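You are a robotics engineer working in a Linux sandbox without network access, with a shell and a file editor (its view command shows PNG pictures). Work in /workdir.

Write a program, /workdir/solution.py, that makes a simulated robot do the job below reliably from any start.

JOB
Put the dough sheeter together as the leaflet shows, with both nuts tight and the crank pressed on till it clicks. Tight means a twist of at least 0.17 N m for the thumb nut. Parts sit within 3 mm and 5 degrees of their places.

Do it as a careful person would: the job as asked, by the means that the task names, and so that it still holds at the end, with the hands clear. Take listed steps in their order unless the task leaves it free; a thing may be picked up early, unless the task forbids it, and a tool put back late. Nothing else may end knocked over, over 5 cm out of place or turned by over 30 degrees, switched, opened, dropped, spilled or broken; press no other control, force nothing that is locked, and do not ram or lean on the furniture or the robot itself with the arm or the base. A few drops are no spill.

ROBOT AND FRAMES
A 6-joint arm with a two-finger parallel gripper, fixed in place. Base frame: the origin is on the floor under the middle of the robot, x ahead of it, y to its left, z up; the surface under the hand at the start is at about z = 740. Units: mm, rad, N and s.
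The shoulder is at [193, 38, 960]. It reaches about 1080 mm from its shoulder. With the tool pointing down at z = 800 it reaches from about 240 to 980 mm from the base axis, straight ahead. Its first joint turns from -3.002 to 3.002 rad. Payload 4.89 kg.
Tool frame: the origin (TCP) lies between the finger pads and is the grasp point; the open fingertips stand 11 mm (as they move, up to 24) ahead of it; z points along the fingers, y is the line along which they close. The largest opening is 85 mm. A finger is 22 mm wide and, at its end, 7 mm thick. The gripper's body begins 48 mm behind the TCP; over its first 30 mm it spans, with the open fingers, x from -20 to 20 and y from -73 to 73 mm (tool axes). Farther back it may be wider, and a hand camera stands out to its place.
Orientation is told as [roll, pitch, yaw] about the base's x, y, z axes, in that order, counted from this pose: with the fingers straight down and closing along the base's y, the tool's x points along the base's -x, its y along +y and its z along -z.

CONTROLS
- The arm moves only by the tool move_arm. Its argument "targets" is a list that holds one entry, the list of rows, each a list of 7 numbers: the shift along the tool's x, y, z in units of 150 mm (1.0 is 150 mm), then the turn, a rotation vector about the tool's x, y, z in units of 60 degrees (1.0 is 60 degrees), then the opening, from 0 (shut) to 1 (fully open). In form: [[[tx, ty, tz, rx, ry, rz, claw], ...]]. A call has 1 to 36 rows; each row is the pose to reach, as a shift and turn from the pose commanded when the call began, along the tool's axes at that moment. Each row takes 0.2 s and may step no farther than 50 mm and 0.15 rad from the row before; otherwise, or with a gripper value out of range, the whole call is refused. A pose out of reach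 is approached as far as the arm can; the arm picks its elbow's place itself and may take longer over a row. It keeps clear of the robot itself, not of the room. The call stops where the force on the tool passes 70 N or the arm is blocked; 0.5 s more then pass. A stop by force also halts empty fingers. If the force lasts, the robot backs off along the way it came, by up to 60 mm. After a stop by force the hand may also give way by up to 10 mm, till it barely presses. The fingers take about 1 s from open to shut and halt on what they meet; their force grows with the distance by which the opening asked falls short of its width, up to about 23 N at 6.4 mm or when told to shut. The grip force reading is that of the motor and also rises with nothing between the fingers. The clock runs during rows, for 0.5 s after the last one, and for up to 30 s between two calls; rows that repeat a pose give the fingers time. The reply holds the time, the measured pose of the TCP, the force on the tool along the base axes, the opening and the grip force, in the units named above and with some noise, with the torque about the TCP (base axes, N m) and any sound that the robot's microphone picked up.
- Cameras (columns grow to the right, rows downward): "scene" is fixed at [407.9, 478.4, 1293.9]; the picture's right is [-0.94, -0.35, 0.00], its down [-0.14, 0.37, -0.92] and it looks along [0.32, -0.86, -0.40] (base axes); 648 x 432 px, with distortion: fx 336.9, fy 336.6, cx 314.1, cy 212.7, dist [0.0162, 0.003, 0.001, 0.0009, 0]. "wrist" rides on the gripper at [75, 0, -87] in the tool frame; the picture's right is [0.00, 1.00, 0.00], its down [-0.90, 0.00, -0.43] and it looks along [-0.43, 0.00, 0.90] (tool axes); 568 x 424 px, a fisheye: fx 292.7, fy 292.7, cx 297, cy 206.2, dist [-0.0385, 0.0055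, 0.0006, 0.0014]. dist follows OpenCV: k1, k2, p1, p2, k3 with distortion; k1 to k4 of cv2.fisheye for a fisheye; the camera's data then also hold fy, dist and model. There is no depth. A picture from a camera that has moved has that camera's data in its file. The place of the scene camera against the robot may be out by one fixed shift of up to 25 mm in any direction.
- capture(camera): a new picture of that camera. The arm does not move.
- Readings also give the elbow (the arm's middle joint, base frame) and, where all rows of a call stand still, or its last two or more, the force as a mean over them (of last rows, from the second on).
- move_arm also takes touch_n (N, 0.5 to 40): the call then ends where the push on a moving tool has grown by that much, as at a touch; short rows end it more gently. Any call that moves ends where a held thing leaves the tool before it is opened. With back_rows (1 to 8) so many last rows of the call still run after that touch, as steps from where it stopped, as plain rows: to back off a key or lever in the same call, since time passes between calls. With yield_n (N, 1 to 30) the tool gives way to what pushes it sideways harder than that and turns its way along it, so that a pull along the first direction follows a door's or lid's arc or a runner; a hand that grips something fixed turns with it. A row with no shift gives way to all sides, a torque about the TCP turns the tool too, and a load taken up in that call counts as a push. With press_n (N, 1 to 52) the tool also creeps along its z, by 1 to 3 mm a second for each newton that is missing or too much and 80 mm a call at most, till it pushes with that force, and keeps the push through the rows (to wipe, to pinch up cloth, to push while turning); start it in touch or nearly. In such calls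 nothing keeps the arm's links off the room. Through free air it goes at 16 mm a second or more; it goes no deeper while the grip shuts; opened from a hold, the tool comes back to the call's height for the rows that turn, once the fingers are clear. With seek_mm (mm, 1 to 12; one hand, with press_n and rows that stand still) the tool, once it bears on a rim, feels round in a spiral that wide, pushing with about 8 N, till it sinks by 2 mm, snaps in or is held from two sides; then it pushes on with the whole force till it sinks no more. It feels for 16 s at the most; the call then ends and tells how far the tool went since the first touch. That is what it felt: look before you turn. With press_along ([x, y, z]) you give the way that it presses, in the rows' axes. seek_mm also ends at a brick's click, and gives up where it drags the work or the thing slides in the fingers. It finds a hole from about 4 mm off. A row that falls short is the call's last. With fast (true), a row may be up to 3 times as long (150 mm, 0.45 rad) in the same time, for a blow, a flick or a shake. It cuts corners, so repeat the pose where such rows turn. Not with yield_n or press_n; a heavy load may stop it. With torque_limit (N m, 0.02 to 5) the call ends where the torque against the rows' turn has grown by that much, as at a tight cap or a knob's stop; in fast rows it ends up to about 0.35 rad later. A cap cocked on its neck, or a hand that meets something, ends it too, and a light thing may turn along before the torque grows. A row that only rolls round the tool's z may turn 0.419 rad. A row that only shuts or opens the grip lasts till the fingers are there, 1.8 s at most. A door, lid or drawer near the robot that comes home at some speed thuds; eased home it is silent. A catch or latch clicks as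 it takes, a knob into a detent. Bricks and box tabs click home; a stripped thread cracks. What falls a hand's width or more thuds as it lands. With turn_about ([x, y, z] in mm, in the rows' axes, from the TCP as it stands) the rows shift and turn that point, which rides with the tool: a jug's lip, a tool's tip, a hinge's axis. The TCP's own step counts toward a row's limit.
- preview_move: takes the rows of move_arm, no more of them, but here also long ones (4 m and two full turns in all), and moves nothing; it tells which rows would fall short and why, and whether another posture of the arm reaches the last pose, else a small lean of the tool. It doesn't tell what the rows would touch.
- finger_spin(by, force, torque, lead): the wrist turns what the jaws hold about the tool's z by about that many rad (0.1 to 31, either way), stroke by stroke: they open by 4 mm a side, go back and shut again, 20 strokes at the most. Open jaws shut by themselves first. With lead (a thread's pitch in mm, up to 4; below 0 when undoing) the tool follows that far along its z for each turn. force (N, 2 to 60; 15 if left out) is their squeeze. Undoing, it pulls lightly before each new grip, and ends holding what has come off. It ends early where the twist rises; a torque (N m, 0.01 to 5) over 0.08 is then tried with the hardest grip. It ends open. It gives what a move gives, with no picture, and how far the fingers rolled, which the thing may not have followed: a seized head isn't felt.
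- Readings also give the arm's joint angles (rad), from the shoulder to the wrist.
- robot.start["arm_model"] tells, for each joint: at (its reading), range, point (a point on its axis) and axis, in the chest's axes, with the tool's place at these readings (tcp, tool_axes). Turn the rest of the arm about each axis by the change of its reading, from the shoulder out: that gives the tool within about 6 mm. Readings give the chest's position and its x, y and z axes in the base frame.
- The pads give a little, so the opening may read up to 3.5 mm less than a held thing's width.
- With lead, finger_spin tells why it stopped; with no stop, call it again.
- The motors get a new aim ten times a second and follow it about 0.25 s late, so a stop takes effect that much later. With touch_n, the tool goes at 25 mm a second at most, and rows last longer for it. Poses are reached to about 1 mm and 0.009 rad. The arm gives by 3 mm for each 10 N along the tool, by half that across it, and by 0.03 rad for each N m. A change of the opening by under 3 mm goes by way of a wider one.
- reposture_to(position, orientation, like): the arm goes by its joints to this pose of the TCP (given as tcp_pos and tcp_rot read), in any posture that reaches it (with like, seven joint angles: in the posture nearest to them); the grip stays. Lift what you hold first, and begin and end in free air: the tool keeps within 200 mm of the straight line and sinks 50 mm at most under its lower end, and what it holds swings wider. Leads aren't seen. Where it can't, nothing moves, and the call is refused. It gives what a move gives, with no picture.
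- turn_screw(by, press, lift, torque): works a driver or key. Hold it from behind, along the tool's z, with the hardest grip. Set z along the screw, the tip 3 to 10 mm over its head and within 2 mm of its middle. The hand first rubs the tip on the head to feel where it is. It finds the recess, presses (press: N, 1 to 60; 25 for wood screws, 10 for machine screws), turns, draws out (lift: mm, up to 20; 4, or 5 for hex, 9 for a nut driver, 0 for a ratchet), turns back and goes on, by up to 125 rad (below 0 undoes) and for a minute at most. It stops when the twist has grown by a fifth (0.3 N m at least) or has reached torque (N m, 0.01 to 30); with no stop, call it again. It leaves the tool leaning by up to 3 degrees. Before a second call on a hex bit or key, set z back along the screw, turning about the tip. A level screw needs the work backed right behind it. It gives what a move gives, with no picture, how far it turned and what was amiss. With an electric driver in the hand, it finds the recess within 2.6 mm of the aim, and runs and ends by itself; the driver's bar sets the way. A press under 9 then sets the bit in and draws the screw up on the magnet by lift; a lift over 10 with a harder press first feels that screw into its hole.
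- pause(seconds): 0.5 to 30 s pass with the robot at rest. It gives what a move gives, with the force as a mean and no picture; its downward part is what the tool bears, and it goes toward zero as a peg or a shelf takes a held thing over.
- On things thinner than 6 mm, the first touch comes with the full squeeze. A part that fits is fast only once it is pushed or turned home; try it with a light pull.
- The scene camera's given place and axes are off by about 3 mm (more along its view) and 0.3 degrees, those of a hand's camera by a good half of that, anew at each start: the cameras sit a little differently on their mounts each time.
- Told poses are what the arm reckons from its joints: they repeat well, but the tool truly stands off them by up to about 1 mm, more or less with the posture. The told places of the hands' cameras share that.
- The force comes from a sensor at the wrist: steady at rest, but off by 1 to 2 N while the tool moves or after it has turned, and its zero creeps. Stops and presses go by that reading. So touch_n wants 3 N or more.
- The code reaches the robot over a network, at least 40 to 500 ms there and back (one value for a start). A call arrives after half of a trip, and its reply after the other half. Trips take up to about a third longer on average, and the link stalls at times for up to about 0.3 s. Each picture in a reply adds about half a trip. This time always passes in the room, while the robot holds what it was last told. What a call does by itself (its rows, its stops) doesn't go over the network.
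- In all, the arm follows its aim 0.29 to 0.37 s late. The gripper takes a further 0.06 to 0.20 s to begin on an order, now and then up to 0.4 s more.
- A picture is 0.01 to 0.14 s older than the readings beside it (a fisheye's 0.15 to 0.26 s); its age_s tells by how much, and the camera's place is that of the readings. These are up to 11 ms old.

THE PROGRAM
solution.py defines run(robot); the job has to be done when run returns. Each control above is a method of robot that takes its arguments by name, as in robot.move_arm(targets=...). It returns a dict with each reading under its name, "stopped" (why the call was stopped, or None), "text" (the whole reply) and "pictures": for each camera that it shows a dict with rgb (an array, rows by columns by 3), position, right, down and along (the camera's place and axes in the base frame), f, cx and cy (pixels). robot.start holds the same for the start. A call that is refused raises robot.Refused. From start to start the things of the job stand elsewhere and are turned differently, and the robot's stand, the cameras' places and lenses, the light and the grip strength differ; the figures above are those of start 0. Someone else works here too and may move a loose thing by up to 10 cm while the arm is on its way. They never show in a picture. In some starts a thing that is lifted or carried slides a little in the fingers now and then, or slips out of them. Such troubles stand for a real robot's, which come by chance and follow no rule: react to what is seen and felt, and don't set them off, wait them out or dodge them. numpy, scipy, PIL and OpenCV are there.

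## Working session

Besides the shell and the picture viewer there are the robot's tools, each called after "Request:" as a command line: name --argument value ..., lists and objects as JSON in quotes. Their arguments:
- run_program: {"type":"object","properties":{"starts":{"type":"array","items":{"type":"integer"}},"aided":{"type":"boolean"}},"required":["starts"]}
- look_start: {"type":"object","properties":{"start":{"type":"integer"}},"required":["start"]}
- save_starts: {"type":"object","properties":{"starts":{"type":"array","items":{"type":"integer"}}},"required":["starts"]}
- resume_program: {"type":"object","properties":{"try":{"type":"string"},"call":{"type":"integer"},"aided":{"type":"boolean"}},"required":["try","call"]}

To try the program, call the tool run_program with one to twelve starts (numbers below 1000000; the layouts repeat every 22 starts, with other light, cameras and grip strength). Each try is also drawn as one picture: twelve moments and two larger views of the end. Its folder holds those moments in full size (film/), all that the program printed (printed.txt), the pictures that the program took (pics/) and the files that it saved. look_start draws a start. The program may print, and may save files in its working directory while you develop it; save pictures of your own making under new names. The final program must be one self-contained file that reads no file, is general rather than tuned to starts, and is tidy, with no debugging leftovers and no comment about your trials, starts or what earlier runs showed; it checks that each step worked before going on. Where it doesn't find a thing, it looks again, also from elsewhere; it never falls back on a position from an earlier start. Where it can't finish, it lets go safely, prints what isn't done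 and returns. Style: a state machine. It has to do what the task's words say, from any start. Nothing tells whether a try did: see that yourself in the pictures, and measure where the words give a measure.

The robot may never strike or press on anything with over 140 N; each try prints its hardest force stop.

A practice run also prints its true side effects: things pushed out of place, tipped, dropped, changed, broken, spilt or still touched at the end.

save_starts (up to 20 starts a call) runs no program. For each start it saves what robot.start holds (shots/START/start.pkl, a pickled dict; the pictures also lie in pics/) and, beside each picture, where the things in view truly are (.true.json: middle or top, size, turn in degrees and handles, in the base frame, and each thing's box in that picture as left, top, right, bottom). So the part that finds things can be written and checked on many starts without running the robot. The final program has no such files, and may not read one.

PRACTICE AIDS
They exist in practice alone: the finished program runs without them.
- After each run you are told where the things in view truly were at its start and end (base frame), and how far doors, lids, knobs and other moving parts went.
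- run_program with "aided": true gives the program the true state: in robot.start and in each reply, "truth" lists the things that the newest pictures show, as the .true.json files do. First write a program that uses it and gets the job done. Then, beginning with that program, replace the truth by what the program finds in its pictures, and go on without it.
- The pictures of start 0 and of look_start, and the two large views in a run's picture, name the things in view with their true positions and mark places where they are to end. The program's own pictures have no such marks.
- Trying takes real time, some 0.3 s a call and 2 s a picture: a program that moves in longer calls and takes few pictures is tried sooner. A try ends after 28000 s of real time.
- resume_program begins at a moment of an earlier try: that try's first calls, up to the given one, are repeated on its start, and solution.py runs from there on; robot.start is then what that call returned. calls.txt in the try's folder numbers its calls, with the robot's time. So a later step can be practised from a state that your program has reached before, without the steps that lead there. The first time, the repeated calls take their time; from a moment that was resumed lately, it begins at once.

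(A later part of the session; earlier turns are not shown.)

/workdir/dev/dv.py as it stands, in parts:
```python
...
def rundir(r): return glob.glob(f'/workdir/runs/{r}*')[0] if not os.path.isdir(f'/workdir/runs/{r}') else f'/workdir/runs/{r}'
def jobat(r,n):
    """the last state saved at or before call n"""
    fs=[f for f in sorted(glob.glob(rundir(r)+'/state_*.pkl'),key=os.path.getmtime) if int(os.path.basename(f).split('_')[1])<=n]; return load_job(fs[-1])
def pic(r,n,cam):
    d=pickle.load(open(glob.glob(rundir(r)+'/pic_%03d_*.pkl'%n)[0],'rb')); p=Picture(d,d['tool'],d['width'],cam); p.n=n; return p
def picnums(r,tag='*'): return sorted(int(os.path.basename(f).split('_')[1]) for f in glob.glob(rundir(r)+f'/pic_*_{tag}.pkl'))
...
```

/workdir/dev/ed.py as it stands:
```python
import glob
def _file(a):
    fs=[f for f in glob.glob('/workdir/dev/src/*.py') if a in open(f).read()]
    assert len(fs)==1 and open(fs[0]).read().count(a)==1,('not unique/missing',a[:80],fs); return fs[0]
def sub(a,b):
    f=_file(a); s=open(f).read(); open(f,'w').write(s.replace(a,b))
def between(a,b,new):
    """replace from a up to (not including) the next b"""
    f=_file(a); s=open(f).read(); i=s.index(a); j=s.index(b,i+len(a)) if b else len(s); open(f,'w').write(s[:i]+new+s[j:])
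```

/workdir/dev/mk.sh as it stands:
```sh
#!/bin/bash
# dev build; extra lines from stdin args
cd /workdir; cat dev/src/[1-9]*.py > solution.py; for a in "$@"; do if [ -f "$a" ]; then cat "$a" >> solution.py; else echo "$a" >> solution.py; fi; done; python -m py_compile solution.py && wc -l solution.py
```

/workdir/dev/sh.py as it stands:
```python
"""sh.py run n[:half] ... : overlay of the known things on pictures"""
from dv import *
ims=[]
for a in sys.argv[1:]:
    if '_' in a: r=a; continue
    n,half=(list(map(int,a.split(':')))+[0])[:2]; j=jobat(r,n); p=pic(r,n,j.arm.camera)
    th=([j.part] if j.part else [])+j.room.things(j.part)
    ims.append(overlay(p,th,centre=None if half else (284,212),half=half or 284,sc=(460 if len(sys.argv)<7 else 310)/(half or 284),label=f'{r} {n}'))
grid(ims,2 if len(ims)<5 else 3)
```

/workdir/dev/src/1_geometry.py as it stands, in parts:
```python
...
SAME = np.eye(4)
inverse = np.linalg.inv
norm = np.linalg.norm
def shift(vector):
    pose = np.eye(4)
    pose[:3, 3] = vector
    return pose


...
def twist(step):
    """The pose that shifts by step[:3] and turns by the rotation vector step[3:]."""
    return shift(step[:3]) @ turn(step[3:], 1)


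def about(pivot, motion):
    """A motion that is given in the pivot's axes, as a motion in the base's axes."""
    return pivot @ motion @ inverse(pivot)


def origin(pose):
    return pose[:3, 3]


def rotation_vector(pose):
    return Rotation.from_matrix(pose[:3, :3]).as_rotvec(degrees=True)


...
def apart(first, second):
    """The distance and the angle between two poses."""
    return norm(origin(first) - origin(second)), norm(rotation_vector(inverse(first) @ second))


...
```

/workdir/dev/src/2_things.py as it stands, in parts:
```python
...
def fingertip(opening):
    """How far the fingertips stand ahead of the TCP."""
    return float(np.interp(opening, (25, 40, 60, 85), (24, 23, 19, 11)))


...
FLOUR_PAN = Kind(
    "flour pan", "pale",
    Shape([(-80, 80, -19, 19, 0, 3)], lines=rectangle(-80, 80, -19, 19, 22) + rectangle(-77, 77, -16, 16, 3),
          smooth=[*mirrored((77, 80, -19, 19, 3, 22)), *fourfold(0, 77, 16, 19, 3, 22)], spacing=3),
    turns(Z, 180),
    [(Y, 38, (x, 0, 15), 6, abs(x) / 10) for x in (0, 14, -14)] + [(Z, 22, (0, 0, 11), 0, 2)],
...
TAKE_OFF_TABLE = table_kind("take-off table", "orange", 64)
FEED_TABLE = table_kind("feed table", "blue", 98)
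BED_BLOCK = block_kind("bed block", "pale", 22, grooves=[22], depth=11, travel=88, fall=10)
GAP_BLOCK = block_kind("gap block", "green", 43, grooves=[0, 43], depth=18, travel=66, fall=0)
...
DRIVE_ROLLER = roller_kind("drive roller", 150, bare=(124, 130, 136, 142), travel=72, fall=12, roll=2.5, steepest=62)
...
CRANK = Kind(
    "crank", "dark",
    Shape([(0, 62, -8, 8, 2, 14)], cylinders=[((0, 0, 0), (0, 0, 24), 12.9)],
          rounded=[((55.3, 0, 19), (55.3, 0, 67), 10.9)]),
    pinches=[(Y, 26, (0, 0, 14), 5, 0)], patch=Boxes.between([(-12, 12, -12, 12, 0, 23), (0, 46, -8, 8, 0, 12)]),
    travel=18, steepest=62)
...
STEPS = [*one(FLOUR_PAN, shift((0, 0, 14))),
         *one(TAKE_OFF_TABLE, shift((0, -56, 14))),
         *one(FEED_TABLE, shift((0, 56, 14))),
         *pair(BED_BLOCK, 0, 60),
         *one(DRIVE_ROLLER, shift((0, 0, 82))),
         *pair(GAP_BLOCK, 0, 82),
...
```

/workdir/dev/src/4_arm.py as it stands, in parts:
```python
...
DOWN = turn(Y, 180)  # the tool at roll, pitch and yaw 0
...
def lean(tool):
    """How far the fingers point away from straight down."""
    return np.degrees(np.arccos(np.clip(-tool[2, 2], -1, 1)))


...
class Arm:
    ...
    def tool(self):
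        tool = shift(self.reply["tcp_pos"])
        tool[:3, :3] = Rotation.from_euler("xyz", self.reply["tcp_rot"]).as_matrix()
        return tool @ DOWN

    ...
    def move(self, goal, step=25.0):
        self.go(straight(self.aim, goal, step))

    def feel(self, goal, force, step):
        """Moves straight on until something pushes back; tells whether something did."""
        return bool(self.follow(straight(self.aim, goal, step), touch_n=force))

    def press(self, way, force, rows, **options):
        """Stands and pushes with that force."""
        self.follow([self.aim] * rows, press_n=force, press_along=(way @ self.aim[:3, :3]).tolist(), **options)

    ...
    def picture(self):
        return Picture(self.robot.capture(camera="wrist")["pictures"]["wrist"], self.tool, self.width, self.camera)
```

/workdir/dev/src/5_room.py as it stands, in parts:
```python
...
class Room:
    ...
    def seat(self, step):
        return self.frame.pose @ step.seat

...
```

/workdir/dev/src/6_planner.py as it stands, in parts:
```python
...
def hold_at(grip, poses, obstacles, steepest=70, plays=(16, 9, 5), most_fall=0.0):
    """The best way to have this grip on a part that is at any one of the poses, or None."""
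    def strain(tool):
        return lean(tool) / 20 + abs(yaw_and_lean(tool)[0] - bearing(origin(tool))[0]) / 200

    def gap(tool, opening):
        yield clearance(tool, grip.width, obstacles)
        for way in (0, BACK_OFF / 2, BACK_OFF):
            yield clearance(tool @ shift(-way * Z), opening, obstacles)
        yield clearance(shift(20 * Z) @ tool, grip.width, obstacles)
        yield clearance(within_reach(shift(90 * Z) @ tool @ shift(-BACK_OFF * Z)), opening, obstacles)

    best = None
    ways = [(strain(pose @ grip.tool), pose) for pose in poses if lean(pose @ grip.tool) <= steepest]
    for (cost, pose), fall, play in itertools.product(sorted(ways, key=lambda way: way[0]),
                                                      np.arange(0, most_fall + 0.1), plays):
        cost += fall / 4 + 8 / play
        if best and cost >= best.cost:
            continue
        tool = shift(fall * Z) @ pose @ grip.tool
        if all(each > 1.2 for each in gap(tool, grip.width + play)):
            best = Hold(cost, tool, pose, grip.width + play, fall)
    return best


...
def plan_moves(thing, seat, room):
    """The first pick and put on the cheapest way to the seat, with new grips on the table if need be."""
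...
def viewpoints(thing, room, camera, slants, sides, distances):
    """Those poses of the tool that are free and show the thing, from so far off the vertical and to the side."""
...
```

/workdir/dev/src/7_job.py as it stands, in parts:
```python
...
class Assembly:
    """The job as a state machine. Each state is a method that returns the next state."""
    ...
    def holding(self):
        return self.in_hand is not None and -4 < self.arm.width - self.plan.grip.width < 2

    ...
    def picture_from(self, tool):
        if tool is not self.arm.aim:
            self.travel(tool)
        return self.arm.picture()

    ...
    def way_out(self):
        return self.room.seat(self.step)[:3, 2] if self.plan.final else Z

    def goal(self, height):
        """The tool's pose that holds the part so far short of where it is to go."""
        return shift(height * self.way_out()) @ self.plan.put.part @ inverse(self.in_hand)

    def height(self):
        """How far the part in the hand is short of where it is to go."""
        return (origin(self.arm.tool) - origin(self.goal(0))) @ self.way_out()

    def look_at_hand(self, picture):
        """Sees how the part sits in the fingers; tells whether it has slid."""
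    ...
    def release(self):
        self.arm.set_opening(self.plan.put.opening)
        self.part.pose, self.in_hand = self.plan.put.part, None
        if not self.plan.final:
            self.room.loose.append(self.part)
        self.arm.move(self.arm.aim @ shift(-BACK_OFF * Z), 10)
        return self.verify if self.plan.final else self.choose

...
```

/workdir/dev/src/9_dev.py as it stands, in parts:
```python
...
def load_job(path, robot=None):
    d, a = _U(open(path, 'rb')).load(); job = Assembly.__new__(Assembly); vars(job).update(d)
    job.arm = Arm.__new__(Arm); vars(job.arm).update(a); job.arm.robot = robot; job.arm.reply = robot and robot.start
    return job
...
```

```bash
cd /workdir/dev; export OMP_NUM_THREADS=1 OPENBLAS_NUM_THREADS=1; cat > e1.py <<'E'
from ed import *
sub("cost += fall / 4 + 8 / play","cost += fall / 2 + 8 / play")
E
python e1.py; python - <<'E'
from dv import *
for r,n in (('016_start24',103),):
    j=jobat(r,n); t=time.time(); P=plan_moves(j.part,j.room.seat(j.step),j.room); F=inverse(j.room.frame.pose)
    print(j.part.kind.name,P.final,origin(P.grip.tool),'lean',lean(P.put.tool),'fall',P.put.fall,P.put.opening,origin(F@P.put.tool),'pick lean',lean(P.pick.tool),time.time()-t)
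E
cat > x1.py <<'E'
_run = run
def run(robot):
    global STOP
    STEPS.sort(key=lambda s: s.kind not in (TAKE_OFF_TABLE, FEED_TABLE, BED_BLOCK, DRIVE_ROLLER, GAP_BLOCK, CRANK))
    STOP = lambda job, name: job.step.kind is FLOUR_PAN
    _run(robot)
def press_on(self):
    a = self.arm; w = self.way_out(); log = a.robot.log
    def h(t=''): print('      height %.1f' % self.height(), t, a.reply.get('heard'), file=log)
    a.move(self.goal(24)); a.feel(self.goal(-5), 4, 1); h()
    a.picture()
    if self.height() > 13:
        a.press(-w, 10, 3, seek_mm=3); h('seek')
    for f in (14, 20, 27, 35, 45):
        a.press(-w, f, 8); h(f)
        if a.reply.get('heard') or not self.holding() or self.height() < -8: break
    a.picture()
    a.feel(shift(4 * w) @ a.aim, 4, 0.5); h('pull')
    self.release(); a.picture()
    for v in list(viewpoints(self.part, self.room, self.arm.camera, (45, 10), (0, 70, -70), [220]))[:3]: self.picture_from(v)
Assembly.press_on = press_on
MOST_SETBACKS = 3
E
./mk.sh dev/x1.py
```

```text
drive roller True [ 0.  0. 15.] lean 35.00291016933414 fall 5.0 45 [ -0.   -11.1   99.29] pick lean 8.537736462515939e-07 2.6303813457489014
1558 solution.py
```

Request:
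run_program --starts '[29,30,31,32]'

```text
start 29: the program ran to its end; ended at 427 s after 165 calls; force stops 0; side effects: none; picture: runs/017_start29/film.png
truly, at the start (base frame, mm): feed table middle [785.0, -329.0, 789.0], turned -120.0 degrees; take-off table middle [627.0, -247.0, 772.0], turned -134.0 degrees; flour pan middle [448.0, -671.0, 751.0], turned 46.0 degrees; bed block middle [800.0, -144.0, 751.0], turned 47.0 degrees; bed block middle [309.0, -299.0, 751.0], turned -77.0 degrees; gap block middle [666.0, -463.0, 761.0], turned -1.0 degrees; gap block middle [226.0, -669.0, 761.0], turned 114.0 degrees; top block middle [147.0, -720.0, 750.0], turned -44.0 degrees; top block middle [-17.0, -667.0, 750.0], turned 100.0 degrees; plain roller middle [589.0, -167.0, 774.0], turned -47.0 degrees; drive roller middle [527.0, -122.0, 774.0], turned -37.0 degrees; finger guard middle [327.0, -704.0, 776.0], turned -134.0 degrees; cap bar middle [284.0, -610.0, 746.0], turned 34.0 degrees; cap bar middle [187.0, -493.0, 746.0], turned -79.0 degrees; thumb nut middle [138.0, -443.0, 748.0], turned 2.0 degrees; thumb nut middle [240.0, -384.0, 748.0], turned -135.0 degrees
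truly, at the end (base frame, mm): feed table middle [465.0, -485.0, 803.0], turned 45.0 degrees; take-off table middle [385.0, -405.0, 786.0], turned 45.0 degrees; flour pan middle [448.0, -671.0, 751.0], turned 46.0 degrees; bed block middle [355.0, -514.0, 811.0], turned 45.0 degrees; gap block middle [356.0, -514.0, 843.0], turned 45.0 degrees; gap block middle [496.0, -374.0, 843.0], turned -135.0 degrees; top block middle [147.0, -720.0, 750.0], turned -44.0 degrees; top block middle [-17.0, -667.0, 750.0], turned 100.0 degrees; plain roller middle [589.0, -167.0, 774.0], turned -49.0 degrees; drive roller middle [414.0, -455.0, 822.0], turned -45.0 degrees; finger guard middle [327.0, -704.0, 776.0], turned -134.0 degrees; cap bar middle [284.0, -610.0, 746.0], turned 34.0 degrees; cap bar middle [187.0, -493.0, 746.0], turned -79.0 degrees; thumb nut middle [138.0, -443.0, 748.0], turned 2.0 degrees; thumb nut middle [240.0, -384.0, 748.0], turned -135.0 degrees; crank middle [310.0, -560.0, 795.0], turned -43.0 degrees

start 30: the program ran to its end; ended at 431 s after 164 calls; force stops 0; side effects: none; picture: runs/017_start30/film.png
truly, at the start (base frame, mm): feed table middle [614.0, -571.0, 789.0], turned -116.0 degrees; take-off table middle [781.0, -412.0, 772.0], turned -77.0 degrees; flour pan middle [310.0, -703.0, 751.0], turned -127.0 degrees; bed block middle [732.0, -257.0, 751.0], turned -170.0 degrees; bed block middle [189.0, -704.0, 751.0], turned -45.0 degrees; gap block middle [767.0, -186.0, 761.0], turned -20.0 degrees; gap block middle [501.0, -667.0, 761.0], turned 136.0 degrees; top block middle [237.0, -660.0, 750.0], turned -115.0 degrees; top block middle [283.0, -621.0, 750.0], turned 53.0 degrees; plain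 roller middle [605.0, -225.0, 774.0], turned -42.0 degrees; drive roller middle [539.0, -186.0, 774.0], turned -32.0 degrees; finger guard middle [399.0, -756.0, 776.0], turned -143.0 degrees; cap bar middle [206.0, -575.0, 746.0], turned 155.0 degrees; cap bar middle [316.0, -395.0, 746.0], turned 148.0 degrees; thumb nut middle [396.0, -309.0, 748.0], turned -139.0 degrees; thumb nut middle [110.0, -566.0, 748.0], turned 70.0 degrees
truly, at the end (base frame, mm): feed table middle [466.0, -553.0, 803.0], turned -135.0 degrees; take-off table middle [388.0, -474.0, 786.0], turned -135.0 degrees; flour pan middle [310.0, -703.0, 751.0], turned -127.0 degrees; bed block middle [357.0, -583.0, 811.0], turned -135.0 degrees; gap block middle [497.0, -443.0, 843.0], turned -135.0 degrees; gap block middle [357.0, -583.0, 843.0], turned -135.0 degrees; top block middle [237.0, -660.0, 750.0], turned -115.0 degrees; top block middle [281.0, -610.0, 750.0], turned 59.0 degrees; plain roller middle [605.0, -225.0, 774.0], turned 138.0 degrees; drive roller middle [416.0, -524.0, 822.0], turned -45.0 degrees; finger guard middle [399.0, -756.0, 776.0], turned -143.0 degrees; cap bar middle [206.0, -575.0, 746.0], turned 155.0 degrees; cap bar middle [316.0, -395.0, 746.0], turned 148.0 degrees; thumb nut middle [396.0, -309.0, 748.0], turned -139.0 degrees; thumb nut middle [110.0, -566.0, 748.0], turned 70.0 degrees; crank middle [311.0, -628.0, 795.0], turned 134.0 degrees

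start 31: the program ran to its end; ended at 468 s after 171 calls; force stops 0; side effects: none; picture: runs/017_start31/film.png
truly, at the start (base frame, mm): feed table middle [786.0, -493.0, 789.0], turned 73.0 degrees; take-off table middle [710.0, -375.0, 772.0], turned -134.0 degrees; flour pan middle [371.0, -751.0, 751.0], turned -135.0 degrees; bed block middle [903.0, -352.0, 751.0], turned -166.0 degrees; bed block middle [217.0, -703.0, 751.0], turned -114.0 degrees; gap block middle [823.0, -363.0, 761.0], turned -134.0 degrees; gap block middle [296.0, -864.0, 761.0], turned 138.0 degrees; top block middle [665.0, -685.0, 750.0], turned 12.0 degrees; top block middle [284.0, -723.0, 750.0], turned -69.0 degrees; plain roller middle [678.0, -272.0, 774.0], turned -46.0 degrees; drive roller middle [614.0, -228.0, 774.0], turned -35.0 degrees; finger guard middle [511.0, -799.0, 776.0], turned -130.0 degrees; cap bar middle [414.0, -422.0, 746.0], turned 137.0 degrees; cap bar middle [354.0, -658.0, 746.0], turned 163.0 degrees; thumb nut middle [555.0, -368.0, 748.0], turned 125.0 degrees; thumb nut middle [702.0, -601.0, 748.0], turned -84.0 degrees
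truly, at the end (base frame, mm): feed table middle [570.0, -591.0, 803.0], turned 45.0 degrees; take-off table middle [491.0, -512.0, 786.0], turned 45.0 degrees; flour pan middle [371.0, -752.0, 751.0], turned -135.0 degrees; bed block middle [460.0, -621.0, 811.0], turned -135.0 degrees; gap block middle [601.0, -481.0, 843.0], turned -135.0 degrees; gap block middle [460.0, -621.0, 843.0], turned -135.0 degrees; top block middle [665.0, -685.0, 750.0], turned 12.0 degrees; top block middle [284.0, -723.0, 750.0], turned -69.0 degrees; plain roller middle [678.0, -272.0, 774.0], turned 133.0 degrees; drive roller middle [519.0, -562.0, 822.0], turned -45.0 degrees; finger guard middle [511.0, -799.0, 776.0], turned -130.0 degrees; cap bar middle [414.0, -422.0, 746.0], turned 137.0 degrees; cap bar middle [354.0, -658.0, 746.0], turned 163.0 degrees; thumb nut middle [555.0, -368.0, 748.0], turned 125.0 degrees; thumb nut middle [702.0, -601.0, 748.0], turned -84.0 degrees; crank middle [414.0, -667.0, 795.0], turned 134.0 degrees

start 32: the program ran to its end; ended at 413 s after 146 calls; force stops 0; side effects: none; picture: runs/017_start32/film.png
truly, at the start (base frame, mm): feed table middle [745.0, -533.0, 789.0], turned -26.0 degrees; take-off table middle [651.0, -432.0, 772.0], turned 52.0 degrees; flour pan middle [349.0, -803.0, 751.0], turned -135.0 degrees; bed block middle [799.0, -318.0, 751.0], turned -36.0 degrees; bed block middle [535.0, -777.0, 751.0], turned 108.0 degrees; gap block middle [895.0, -438.0, 761.0], turned -129.0 degrees; gap block middle [158.0, -633.0, 761.0], turned -41.0 degrees; top block middle [234.0, -880.0, 750.0], turned 73.0 degrees; top block middle [448.0, -883.0, 750.0], turned 24.0 degrees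; plain roller middle [619.0, -325.0, 774.0], turned -38.0 degrees; drive roller middle [550.0, -290.0, 774.0], turned -28.0 degrees; finger guard middle [391.0, -845.0, 776.0], turned -133.0 degrees; cap bar middle [288.0, -615.0, 746.0], turned -106.0 degrees; cap bar middle [208.0, -689.0, 746.0], turned -101.0 degrees; thumb nut middle [640.0, -726.0, 748.0], turned 33.0 degrees; thumb nut middle [397.0, -433.0, 748.0], turned -91.0 degrees
truly, at the end (base frame, mm): feed table middle [535.0, -626.0, 803.0], turned -135.0 degrees; take-off table middle [455.0, -547.0, 786.0], turned -135.0 degrees; flour pan middle [349.0, -803.0, 751.0], turned -135.0 degrees; bed block middle [565.0, -517.0, 811.0], turned -135.0 degrees; bed block middle [426.0, -657.0, 811.0], turned 45.0 degrees; gap block middle [425.0, -656.0, 843.0], turned -135.0 degrees; gap block middle [565.0, -517.0, 843.0], turned 45.0 degrees; top block middle [234.0, -880.0, 750.0], turned 73.0 degrees; top block middle [448.0, -883.0, 750.0], turned 24.0 degrees; plain roller middle [619.0, -325.0, 774.0], turned 141.0 degrees; drive roller middle [484.0, -599.0, 822.0], turned 135.0 degrees; finger guard middle [391.0, -845.0, 776.0], turned -133.0 degrees; cap bar middle [288.0, -615.0, 746.0], turned -106.0 degrees; cap bar middle [208.0, -689.0, 746.0], turned -101.0 degrees; thumb nut middle [640.0, -726.0, 748.0], turned 33.0 degrees; thumb nut middle [397.0, -433.0, 748.0], turned -91.0 degrees
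take-off table: it has been moved
crank: there is no way to grip it
crank: there is no way to grip it
crank: there is no way to grip it
crank: there is no way to grip it
Not done: the crank isn't in its place.
Not done: the flour pan isn't in its place.
Not done: the plain roller isn't in its place.
Not done: the finger guard isn't in its place.
Not done: the left top block isn't in its place.
Not done: the right top block isn't in its place.
Not done: the left cap bar isn't in its place.
Not done: the right cap bar isn't in its place.
Not done: the left thumb nut isn't in its place.
Not done: the right thumb nut isn't in its place.
```

```bash
cd /workdir; for s in 29 30 31; do echo == $s; grep -E "TROUBLE" runs/017_start$s/log.txt; grep -A50 "ALIGN \[crank" runs/017_start$s/log.txt | sed -e "s/'press_along': \[[^]]*\]//" | grep -v "fit look" | cut -c1-210 | head -32; done
```

```text
== 29
ALIGN [crank] call 145 cpu 55
      likeness look_at_hand crank 0.42
      likeness look_at_hand crank 0.43
      likeness look_at_hand crank 0.43
      likeness look_at_hand crank 0.45
      fit align frame (-0.13 -0.60  0.00 |-0.00  0.00  0.00)
PRESS_ON [crank] call 146 cpu 55
    #147 t390 move_a2  p[183.6   0.6  94.8] F[ 1.5 -3.3  5.1] M[ 0.3  -0.45 -0.4 ] w25.9 g33  
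    #148 t397 move_a30 {'touch_n': 4} p[155.3   0.3  95.6] F[-0.8 -0.4  0.9] M[ 0.06  0.08 -0.05] w25.9 g33 row 30: touch heard: snap
      height -4.1  snap
    #150 t400 move_a8 {'press_n': 14, } p[155.1  -0.2  95.8] F[15.3  0.4 -1.5] M[ 0.04 -0.08 -0.06] w25.9 g33  
      height -4.3 14 None
    #151 t402 move_a8 {'press_n': 20, } p[155.   -0.2  96. ] F[19.5  0.7 -2. ] M[-0.   -0.21  0.01] w25.9 g33  
      height -4.4 20 None
    #152 t404 move_a8 {'press_n': 27, } p[154.9  -0.5  96.7] F[26.2  0.8 -3.6] M[-0.   -0.44 -0.02] w25.9 g33  
      height -4.5 27 None
    #153 t406 move_a8 {'press_n': 35, } p[152.4  -0.4  97.1] F[33.9  0.3 -3.9] M[ 0.02 -0.57 -0.07] w25.9 g33  
      height -7.0 35 None
    #154 t409 move_a8 {'press_n': 45, } p[133.6   0.   97.6] F[35.8  0.2 -5.1] M[ 0.01 -0.48 -0.11] w25.5 g33  
      height -25.8 45 None
    #156 t411 move_a9 {'touch_n': 4} p[133.6   0.   97.3] F[27.2 -0.5 -2.9] M[-0.01 -0.52 -0.02] w25.5 g33  
      height -25.8 pull None
RELEASE [crank] call 156 cpu 55
    #157 t413 move_a3  p[133.   -0.5  97.2] F[ 0.   1.  -0.1] M[-0.08 -0.05  0.06] w35.5 g0  
    #158 t415 move_a6  p[153.8  -0.6 128.1] F[-0.1  0.4  0.2] M[-0.04 -0.02  0.03] w35.5 g0  
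    #160 t418 move_a13  p[198.2 -27.  182.1] F[ 0.   1.  -2.2] M[0.01 0.11 0.08] w35.5 g0  
    #162 t423 move_a17  p[180.1  35.1 183.7] F[ 0.   2.5 -6.4] M[-0.32 -0.02  0.03] w35.5 g0  
    #164 t427 move_a16  p[202.7  -1.2 182.9] F[ 0.6  3.7 -9.5] M[-0.47  0.04  0.04] w35.5 g0  
END mount ( 0.54  1.03 -1.02 |-0.07  0.23 -0.00) calls 165 cpu 55 wall 610 left 10
== 30
ALIGN [crank] call 144 cpu 55
      likeness look_at_hand crank 0.63
      likeness look_at_hand crank 0.62
      likeness look_at_hand crank 0.62
      likeness look_at_hand crank 0.62
      fit align frame (-0.03  0.23 -0.01 | 0.00  0.00 -0.01)
PRESS_ON [crank] call 145 cpu 55
    #146 t394 move_a2  p[182.7  -0.3  95. ] F[-0.5 -5.3 -4.5] M[ 0.67  0.15 -0.87] w25.9 g32  
    #147 t400 move_a29 {'touch_n': 4} p[156.1   0.4  95.6] F[-1.3  0.4  1.2] M[-0.03 -0.01 -0.11] w25.9 g32 row 29: touch heard: snap
      height -3.2  snap
    #149 t403 move_a8 {'press_n': 14, } p[156.1  -0.2  95.9] F[15.2  0.3 -2.7] M[-0.04 -0.2  -0.01] w25.9 g31  
      height -3.2 14 None
    #150 t405 move_a8 {'press_n': 20, } p[156.1  -0.6  95.7] F[19.7  1.2 -1.9] M[-0.06 -0.22 -0.  ] w25.9 g32  
      height -3.2 20 None
    #151 t407 move_a8 {'press_n': 27, } p[155.7  -0.7  96.5] F[26.7  0.9 -3.2] M[-0.08 -0.39  0.03] w25.9 g32  
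      height -3.6 27 None
    #152 t410 move_a8 {'press_n': 35, } p[152.7  -0.2  96.9] F[32.9  0.4 -3.9] M[-0.06 -0.52  0.06] w25.9 g32  
      height -6.6 35 None
    #153 t412 move_a8 {'press_n': 45, } p[139.7  -0.9  97.7] F[32.7  0.8 -1.6] M[-0.11 -0.49  0.03] w25.9 g32  
      height -19.6 45 None
    #155 t415 move_a9 {'touch_n': 4} p[139.7  -0.6  97.6] F[24.6 -0.3 -0.7] M[ 0.02 -0.53 -0.03] w25.9 g32  
      height -19.6 pull None
RELEASE [crank] call 155 cpu 55
    #156 t417 move_a3  p[138.9  -0.9  97.7] F[-0.4  0.1 -0.3] M[-0.01 -0.01  0.02] w34.9 g0  
    #157 t419 move_a6  p[160.5  -0.5 127.7] F[-0.2 -0.1 -0.3] M[-0.01  0.01  0.  ] w34.9 g0  
    #159 t422 move_a13  p[197.4 -30.9 182.6] F[-0.7  1.   1.8] M[-0.23 -0.11  0.06] w34.9 g0  
    #161 t426 move_a17  p[180.   33.1 184.7] F[0.1 3.6 3.8] M[-0.61  0.21  0.2 ] w34.9 g0  
    #163 t430 move_a16  p[201.4  -2.6 184.9] F[0.1 5.4 5.3] M[-0.86  0.26  0.24] w34.9 g0  
END mount (-0.50  1.01  0.64 |-0.07  0.25  0.13) calls 164 cpu 55 wall 593 left 10
== 31
ALIGN [crank] call 154 cpu 53
      likeness look_at_hand crank 0.40
      likeness look_at_hand crank 0.58
      likeness look_at_hand crank 0.51
      likeness look_at_hand crank 0.63
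      fit align frame ( 0.10  0.24  0.00 | 0.00  0.00 -0.00)
PRESS_ON [crank] call 155 cpu 54
    #156 t434 move_a2  p[183.4  -0.8  93.1] F[12.2  1.5  0.8] M[-0.35  0.57  0.16] w26.0 g31  
    #157 t440 move_a29 {'touch_n': 4} p[158.7   0.   92.3] F[ 0.7  0.4 -0.9] M[ 0.01  0.01 -0.01] w26.0 g31 row 28: touch heard: snap
      height -1.0  snap
    #159 t443 move_a8 {'press_n': 14, } p[158.5   0.   93.2] F[13.9  0.8 -3. ] M[ 0.01 -0.26 -0.08] w26.0 g31  
      height -1.3 14 None
    #160 t445 move_a8 {'press_n': 20, } p[158.3  -0.7  93.7] F[19.8  0.8 -3.5] M[ 0.01 -0.33 -0.05] w26.0 g31  
      height -1.4 20 None
    #161 t448 move_a8 {'press_n': 27, } p[155.1  -0.6  93.7] F[26.4  1.1 -3.3] M[ 0.02 -0.37 -0.04] w26.0 g31  
      height -4.6 27 None
    #162 t450 move_a8 {'press_n': 35, } p[148.3  -0.8  94.2] F[31.5  1.4 -3.6] M[ 0.01 -0.38 -0.07] w26.0 g30  
      height -11.5 35 None
    #164 t453 move_a8 {'touch_n': 4} p[148.3  -0.6  93.7] F[23.1  1.  -2.7] M[ 0.01 -0.42 -0.08] w26.0 g31  
      height -11.4 pull None
RELEASE [crank] call 164 cpu 54
    #165 t455 move_a3  p[148.7  -0.5  93.5] F[-0.6 -0.6  0.2] M[ 0.05 -0.06 -0.05] w34.9 g0  
    #166 t457 move_a6  p[176.9  -0.7 115.6] F[-1.3 -0.4 -0. ] M[ 0.03 -0.08 -0.04] w34.9 g0  
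    #168 t461 move_a14  p[199.1 -25.  180.3] F[-2.7  1.1 -0.7] M[-0.04 -0.23 -0.07] w34.9 g0  
    #170 t467 move_a26  p[202.6   1.7 182. ] F[-12.   -1.   -0.2] M[ 0.37 -1.66  0.06] w34.9 g0  
END mount ( 0.71  0.11 -2.84 | 0.07  0.15  0.09) calls 171 cpu 54 wall 608 left 10
```

```bash
cd /workdir/dev; export OMP_NUM_THREADS=1 OPENBLAS_NUM_THREADS=1; python -c "
from dv import *
print(picnums('017_start32')[-4:])"; python sh.py 017_start29 161:130 165:130 017_start32 146 140; grep -h -A3 "INSERT \[drive" ../runs/017*/log.txt | grep touch_n | cut -c1-150; grep -h "guides drive" ../runs/017*/log.txt
```

```text
[140, 142, 144, 146]
    #103 t274 move_a24 {'touch_n': 5} p[ -0.1 -11.2 109.1] F[ 0.1 -0.1 -4.8] M[0.04 0.03 0.  ] w40.0 g33 row 23: touch 
    #102 t277 move_a23 {'touch_n': 5} p[ -0.8  -9.4 102.1] F[ 0.1  0.2 -4. ] M[-0.04  0.    0.01] w40.0 g32  
    #102 t294 move_a24 {'touch_n': 5} p[  0.1 -11.   99.1] F[ 0.3 -0.1 -3.3] M[-0.01  0.01  0.02] w39.6 g31  
    #105 t308 move_a24 {'touch_n': 5} p[ -0.6 -10.5  99.7] F[-0.3  0.4 -4.4] M[-0.03 -0.04 -0.03] w40.0 g43  
      guides drive roller ('( 0.25  0.22  0.51 |-0.00 -0.06 -0.01)', '0.63')
      guides drive roller ('(-0.03  0.33  0.46 |-0.00 -0.11 -0.15)', '0.66')
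      guides drive roller ('(-0.12  0.14  0.79 |-0.00 -0.08 -0.08)', '0.72')
      guides drive roller ('(-0.13  0.22  0.84 |-0.00 -0.10 -0.05)', '0.67')
```

View /workdir/v/m.png

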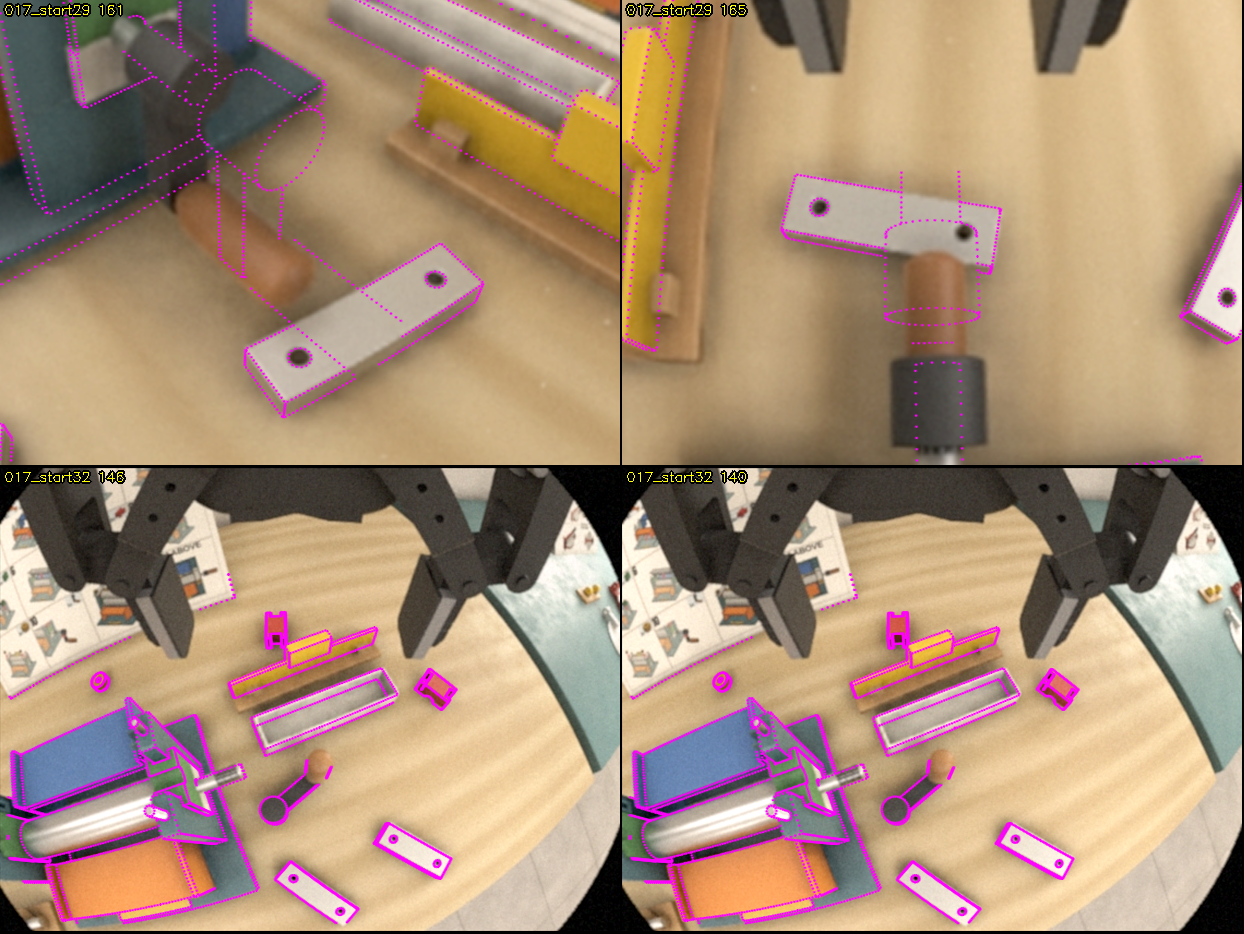

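```bash
cd /workdir; for s in 25 27; do grep -A14 "SCREW \[" runs/016_start$s/log.txt | sed -e "s/'press_along': \[[^]]*\]//" | cut -c1-420; done; cd dev; export OMP_NUM_THREADS=1; cat > slides.py <<'E'
from dv import *
for r in sorted(os.path.basename(x) for a in sys.argv[1:] for x in glob.glob('/workdir/runs/'+a+'*')):
    out=[]
    for n in picnums(r,'align'):
        a=load_job(glob.glob(rundir(r)+'/state_%03d_align.pkl'%(n-1))[0]); b=jobat(r,n)
        if b.in_hand is None: out.append('%d %s lost'%(n,a.part.kind.name)); continue
        pads=shift((fingertip(a.plan.grip.width)-8)*Z); T=inverse(pads)@b.in_hand@inverse(a.in_hand)@pads; d,g=apart(SAME,T)
        if d>1.5 or g>1.8: out.append('%d %s (%.1f %.1f %.1f°)'%(n,a.part.kind.name,T[0,3],T[2,3],rotation_vector(T)[1]))
    print(r,len(picnums(r,'align')),'; '.join(out))
E
python slides.py 016 017
```

```text
SCREW [left thumb nut] call 253 cpu 74
    #254 t656 move_a2  p[-99.3 -28.  202.7] F[ 0.1  0.4 -0.6] M[-0.04  0.01 -0.  ] w23.7 g44  
    #255 t658 move_a15 {'touch_n': 3} p[-99.2 -29.1 194.6] F[ 0.  -0.6  0. ] M[0.04 0.06 0.02] w23.7 g44 row 11: touch 
    #256 t661 move_a9 {'press_n': 5} p[-99.1 -29.3 194.3] F[ 0.5 -5.7  5.3] M[ 0.28 -0.01  0.02] w23.7 g43  
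TIGHTEN [left thumb nut] call 256 cpu 74
    #257 t724 finger {'by': 25, 'torque': 0.25, 'lead': 1} p[-99.6 -29.3 192.6] F[-0.2 -2.6  0.2] M[0.38 0.   0.  ] w35.2 g0  fingers rolled: 17.104 / strokes: 6
    #258 t788 finger {'by': 25, 'torque': 0.25, 'lead': 1} p[-99.5 -28.9 191. ] F[-0.1 -2.3 -0.1] M[ 0.35 -0.01 -0.01] w35.2 g0  fingers rolled: 15.708 / strokes: 6
    #259 t822 finger {'by': 25, 'torque': 0.25, 'lead': 1} p[-99.2 -28.8 190.7] F[-0.1 -1.  -0.8] M[ 0.16 -0.03  0.02] w34.4 g0 the twist at the wrist rose to the torque asked for fingers rolled: 3.526 / strokes: 4
RELEASE [left thumb nut] call 259 cpu 74
    #260 t824 move_a3  p[-99.2 -28.8 190.7] F[-0.1 -1.1 -0.6] M[ 0.17 -0.03  0.  ] w32.3 g0  
    #261 t826 move_a6  p[-99.5 -29.3 235.9] F[-0.4 -1.1 -0. ] M[ 0.13 -0.04  0.  ] w32.3 g0  
VERIFY [left thumb nut] call 261 cpu 74
TROUBLE it isn't in its place
RECOVER [left thumb nut] call 261 cpu 74
CHOOSE [left thumb nut] call 261 cpu 74
SCREW [left thumb nut] call 268 cpu 74
    #269 t770 move_a2  p[-99.4 -28.7 203.5] F[ 0.3 -1.7 -1. ] M[0.23 0.01 0.04] w23.6 g24  
    #270 t772 move_a16 {'touch_n': 3} p[-98.7 -29.2 194.7] F[ 2.  -1.3 -0.8] M[ 0.01 -0.04  0.05] w23.6 g23 row 10: touch 
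    #271 t775 move_a9 {'press_n': 5} p[-99.1 -29.2 194.4] F[-0.4  1.9  5.1] M[-0.48 -0.1  -0.07] w23.6 g24  
TIGHTEN [left thumb nut] call 271 cpu 74
    #272 t837 finger {'by': 25, 'torque': 0.25, 'lead': 1} p[-99.1 -29.  192.8] F[-0.8  3.5  0.9] M[-0.52 -0.06 -0.1 ] w36.7 g0  fingers rolled: 17.104 / strokes: 6
    #273 t898 finger {'by': 25, 'torque': 0.25, 'lead': 1} p[-98.9 -29.  190.7] F[-0.9  3.5  0.7] M[-0.54 -0.06 -0.12] w35.6 g0  fingers rolled: 15.708 / strokes: 6
    #274 t931 finger {'by': 25, 'torque': 0.25, 'lead': 1} p[-99.1 -29.6 190.6] F[-0.5  1.1  0. ] M[-0.16 -0.06 -0.04] w34.4 g0 the twist at the wrist rose to the torque asked for fingers rolled: 3.526 / strokes: 4
RELEASE [left thumb nut] call 274 cpu 75
    #275 t933 move_a3  p[-99.1 -29.6 190.7] F[-0.3  1.4  0.2] M[-0.21 -0.04 -0.04] w32.4 g0  
    #276 t935 move_a6  p[-99.  -29.7 235.9] F[-0.7  1.4 -0.4] M[-0.23 -0.08 -0.04] w32.4 g0  
VERIFY [left thumb nut] call 276 cpu 75
TROUBLE it isn't in its place
RECOVER [left thumb nut] call 276 cpu 75
CHOOSE [left thumb nut] call 276 cpu 75
016_start0 9 131 crank (2.4 -4.6 -4.8°); 144 crank (-0.4 1.3 -10.7°); 158 crank (0.9 -0.5 -7.3°); 172 crank (0.7 0.6 -8.4°)
016_start24 6 66 feed table (3.0 -1.5 -0.0°); 110 drive roller (0.4 -1.9 -1.1°)
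016_start25 15 
016_start26 10 82 feed table (-0.6 6.8 0.2°); 186 finger guard (-1.0 -2.4 11.5°)
016_start27 15 
016_start28 10 174 finger guard (-0.4 -2.5 12.3°)
017_start29 8 
017_start30 8 100 drive roller (0.3 -2.6 -1.7°)
017_start31 8 155 crank (2.3 -1.7 -0.2°)
017_start32 7 
```

```bash
cd /workdir/dev; export OMP_NUM_THREADS=1 OPENBLAS_NUM_THREADS=1; grep -A20 "ALIGN \[drive" ../runs/017_start29/log.txt | cut -c1-150; cat > t14.py <<'E'
from dv import *
j=jobat('017_start29',102); P=j.plan; F=inverse(j.room.frame.pose); print(origin(P.grip.tool),'lean',lean(P.put.tool),'fall',P.put.fall,P.put.opening,origin(F@P.put.tool))
rng=np.random.default_rng(1); res={}
for r in sorted(os.path.basename(x) for a in sys.argv[1:] for x in glob.glob('/workdir/runs/'+a+'*')):
    for n in picnums(r,'align'):
        j=load_job(glob.glob(rundir(r)+'/state_%03d_align.pkl'%(n-1))[0]); p=pic(r,n,j.arm.camera)
        j.arm.reply=dict(tcp_pos=origin(p.tool),tcp_rot=Rotation.from_matrix((p.tool@DOWN)[:3,:3]).as_euler('xyz'),gripper_width=p.data['width'])
        pads=shift((fingertip(j.plan.grip.width)-8)*Z); h0=j.in_hand; f=lambda T:(lambda T:np.r_[T[0,3],T[2,3],rotation_vector(T)[1]])(inverse(pads)@T@pads)
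        try: j.look_at_hand(p)
        except Trouble: print(r,n,j.part.kind.name,'lost'); continue
        h1=j.in_hand; v=f(h1@inverse(h0))
        if abs(v).max()>1.3: print(r,n,j.part.kind.name,v.round(1))
        for _ in range(3):
            j.in_hand=about(pads,twist(rng.normal(size=6)*[3,0,4,0,4,0]))@h1
            try: j.look_at_hand(p); e=f(j.in_hand@inverse(h1))
            except Trouble: e=np.full(3,99)
            res.setdefault(j.part.kind.name,[]).append([norm(e[:2]),abs(e[2])])
for k,v in res.items():
    v=np.array(v); print(k,len(v),'lost',(v[:,0]>98).sum(),'bad',((v[:,0]>2)|(v[:,1]>2.5)).sum(),'median',np.median(v,0))
E
python t14.py 016 017
```

```text
ALIGN [drive roller] call 100 cpu 49
      fit look_at_hand  ( 0.34 -0.22  0.04 | 0.00 -0.03 -0.00)
      fit look_at_hand  (-0.06  0.03  0.70 |-0.00  0.12 -0.01)
      fit look_at_hand  (-0.06  0.03  0.70 |-0.00  0.12 -0.01)
      fit look_at_hand  (-0.03  0.03  0.31 |-0.00  1.12 -0.00)
      likeness look_at_hand drive roller 0.70
      likeness look_at_hand drive roller 0.68
      likeness look_at_hand drive roller 0.68
      likeness look_at_hand drive roller 0.68
      fit align frame (-0.05 -0.21  0.00 |-0.00  0.00  0.02)
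INSERT [drive roller] call 101 cpu 49
    #102 t269 move_a2  p[ -0.6 -11.5 172.4] F[ 0.4 -0.3 -2.5] M[-0.11  0.01  0.07] w40.0 g32  
    #103 t274 move_a24 {'touch_n': 5} p[ -0.1 -11.2 109.1] F[ 0.1 -0.1 -4.8] M[0.04 0.03 0.  ] w40.0 g33 row 23: touch 
    #104 t279 move_a3 {'press_n': 9, 'press_along': [0.0, 0.57, 0.82], 'seek_mm': 3} p[  1.1 -11.7  98. ] F[ 0.2  0.4 -3.2] M[ 0.02  0.01 -0.01] w40.0
RELEASE [drive roller] call 104 cpu 49
    #105 t281 move_a3  p[  1.1 -11.6  98.5] F[-0.2  0.6  1.6] M[ 0.05 -0.06 -0.06] w44.8 g0  
    #106 t283 move_a6  p[ -0.8 -37.6 134. ] F[ 0.   0.6 -1.2] M[ 0.01 -0.   -0.02] w45.1 g0  
VERIFY [drive roller] call 106 cpu 49
      guides drive roller ('( 0.25  0.22  0.51 |-0.00 -0.06 -0.01)', '0.63')
CHOOSE [drive roller] call 107 cpu 50
LOCATE [left gap block] call 107 cpu 50
[ 0.  0. 15.] lean 35.00702963276626 fall 5.0 45 [  0.04 -10.89  99.29]
016_start0 131 crank [ 1.  -1.1 -4.7]
016_start0 144 crank [-0.4  0.6 -3.2]
016_start24 66 feed table [ 3.  -1.5 -0. ]
016_start24 110 drive roller [ 0.4 -1.9 -1.1]
016_start26 82 feed table [-0.6  6.8  0.2]
017_start30 100 drive roller [ 0.3 -2.6 -1.7]
017_start31 155 crank [ 2.3 -1.7 -0.2]
bed block 60 lost 0 bad 1 median [0.51 0.79]
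drive roller 30 lost 0 bad 0 median [1.02 0.46]
gap block 54 lost 0 bad 0 median [0.39 0.29]
crank 21 lost 0 bad 8 median [0.79 1.02]
flour pan 15 lost 0 bad 2 median [0.57 0.25]
take-off table 27 lost 0 bad 0 median [0.99 1.02]
feed table 27 lost 0 bad 6 median [0.9  0.72]
plain roller 12 lost 0 bad 0 median [1.28 0.8 ]
finger guard 12 lost 0 bad 5 median [0.64 1.41]
top block 12 lost 0 bad 0 median [0.97 0.86]
cap bar 12 lost 0 bad 1 median [0.37 0.52]
thumb nut 6 lost 0 bad 0 median [0.38 1.53]
```

```bash
cd /workdir; cat > dev/stats.py <<'E'
import re,glob,sys,numpy as np,collections
G=collections.defaultdict(list); L=collections.defaultdict(list)
for a in sys.argv[1:]:
  for f in glob.glob(f'/workdir/runs/{a}*/log.txt'):
    for l in open(f):
        m=re.match(r"\s+guides (?:left |right )?([a-z -]+) (None|\(.*)",l)
        if m: G[m[1]].append([float(x) for x in re.findall(r'-?\d+\.\d+',m[2])] or [99]*6+[0])
        m=re.match(r"\s+likeness (reach) ([a-z -]+) (\d.*)",l)
        if m: L[m[2]].append(float(m[3]))
for k,v in G.items():
    v=np.array(v); d=np.linalg.norm(v[:,:3],axis=1); a=np.linalg.norm(v[:,3:6],axis=1)
    print(k.ljust(15),len(v),'med',np.median(v[:,:3],0).round(1),'worst d',np.sort(d)[-3:].round(1),'a',np.sort(a)[-2:].round(1),'like',np.sort(v[:,6])[:3],'reach',np.sort(L[k])[:3])
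E
python dev/stats.py 016 017
```

```text
flour pan       5 med [ 0.2  0.2 -0. ] worst d [0.4 0.4 0.5] a [0.2 0.3] like [0.7  0.76 0.76] reach [0.64 0.65 0.68]
take-off table  9 med [ 0.  -0.1  0.3] worst d [0.6 0.7 0.9] a [0.2 0.4] like [0.66 0.67 0.67] reach [0.   0.69 0.71]
feed table      9 med [ 0.3 -0.   0.2] worst d [0.6 0.7 0.8] a [0.4 0.5] like [0.7  0.76 0.77] reach [0.42 0.65 0.71]
bed block       20 med [-0.1 -0.1  0.2] worst d [0.8 0.8 1.2] a [0.3 0.3] like [0.65 0.66 0.67] reach [0.   0.71 0.72]
drive roller    12 med [0.  0.2 0.7] worst d [ 15.6 171.5 171.5] a [171.5 171.5] like [0.   0.   0.42] reach [0.59 0.6  0.61]
gap block       18 med [-0.   0.   0.1] worst d [0.7 1.  1.2] a [0.3 0.3] like [0.54 0.55 0.58] reach [0.63 0.66 0.68]
plain roller    4 med [0.  0.1 1.1] worst d [0.7 1.7 1.9] a [0.2 0.3] like [0.69 0.76 0.77] reach [0.62 0.65 0.72]
finger guard    3 med [ 0.  -0.5  1. ] worst d [ 0.5  1.1 10.3] a [0.4 0.6] like [0.49 0.58 0.58] reach [0.5  0.51 0.64]
top block       4 med [0.1 0.2 0.2] worst d [0.4 0.5 0.8] a [0.2 0.2] like [0.69 0.7  0.7 ] reach [0.74 0.74 0.74]
cap bar         4 med [ 0.3 -0.1  0.1] worst d [0.6 0.6 1. ] a [0.2 0.4] like [0.69 0.71 0.74] reach [0.7  0.73 0.73]
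```

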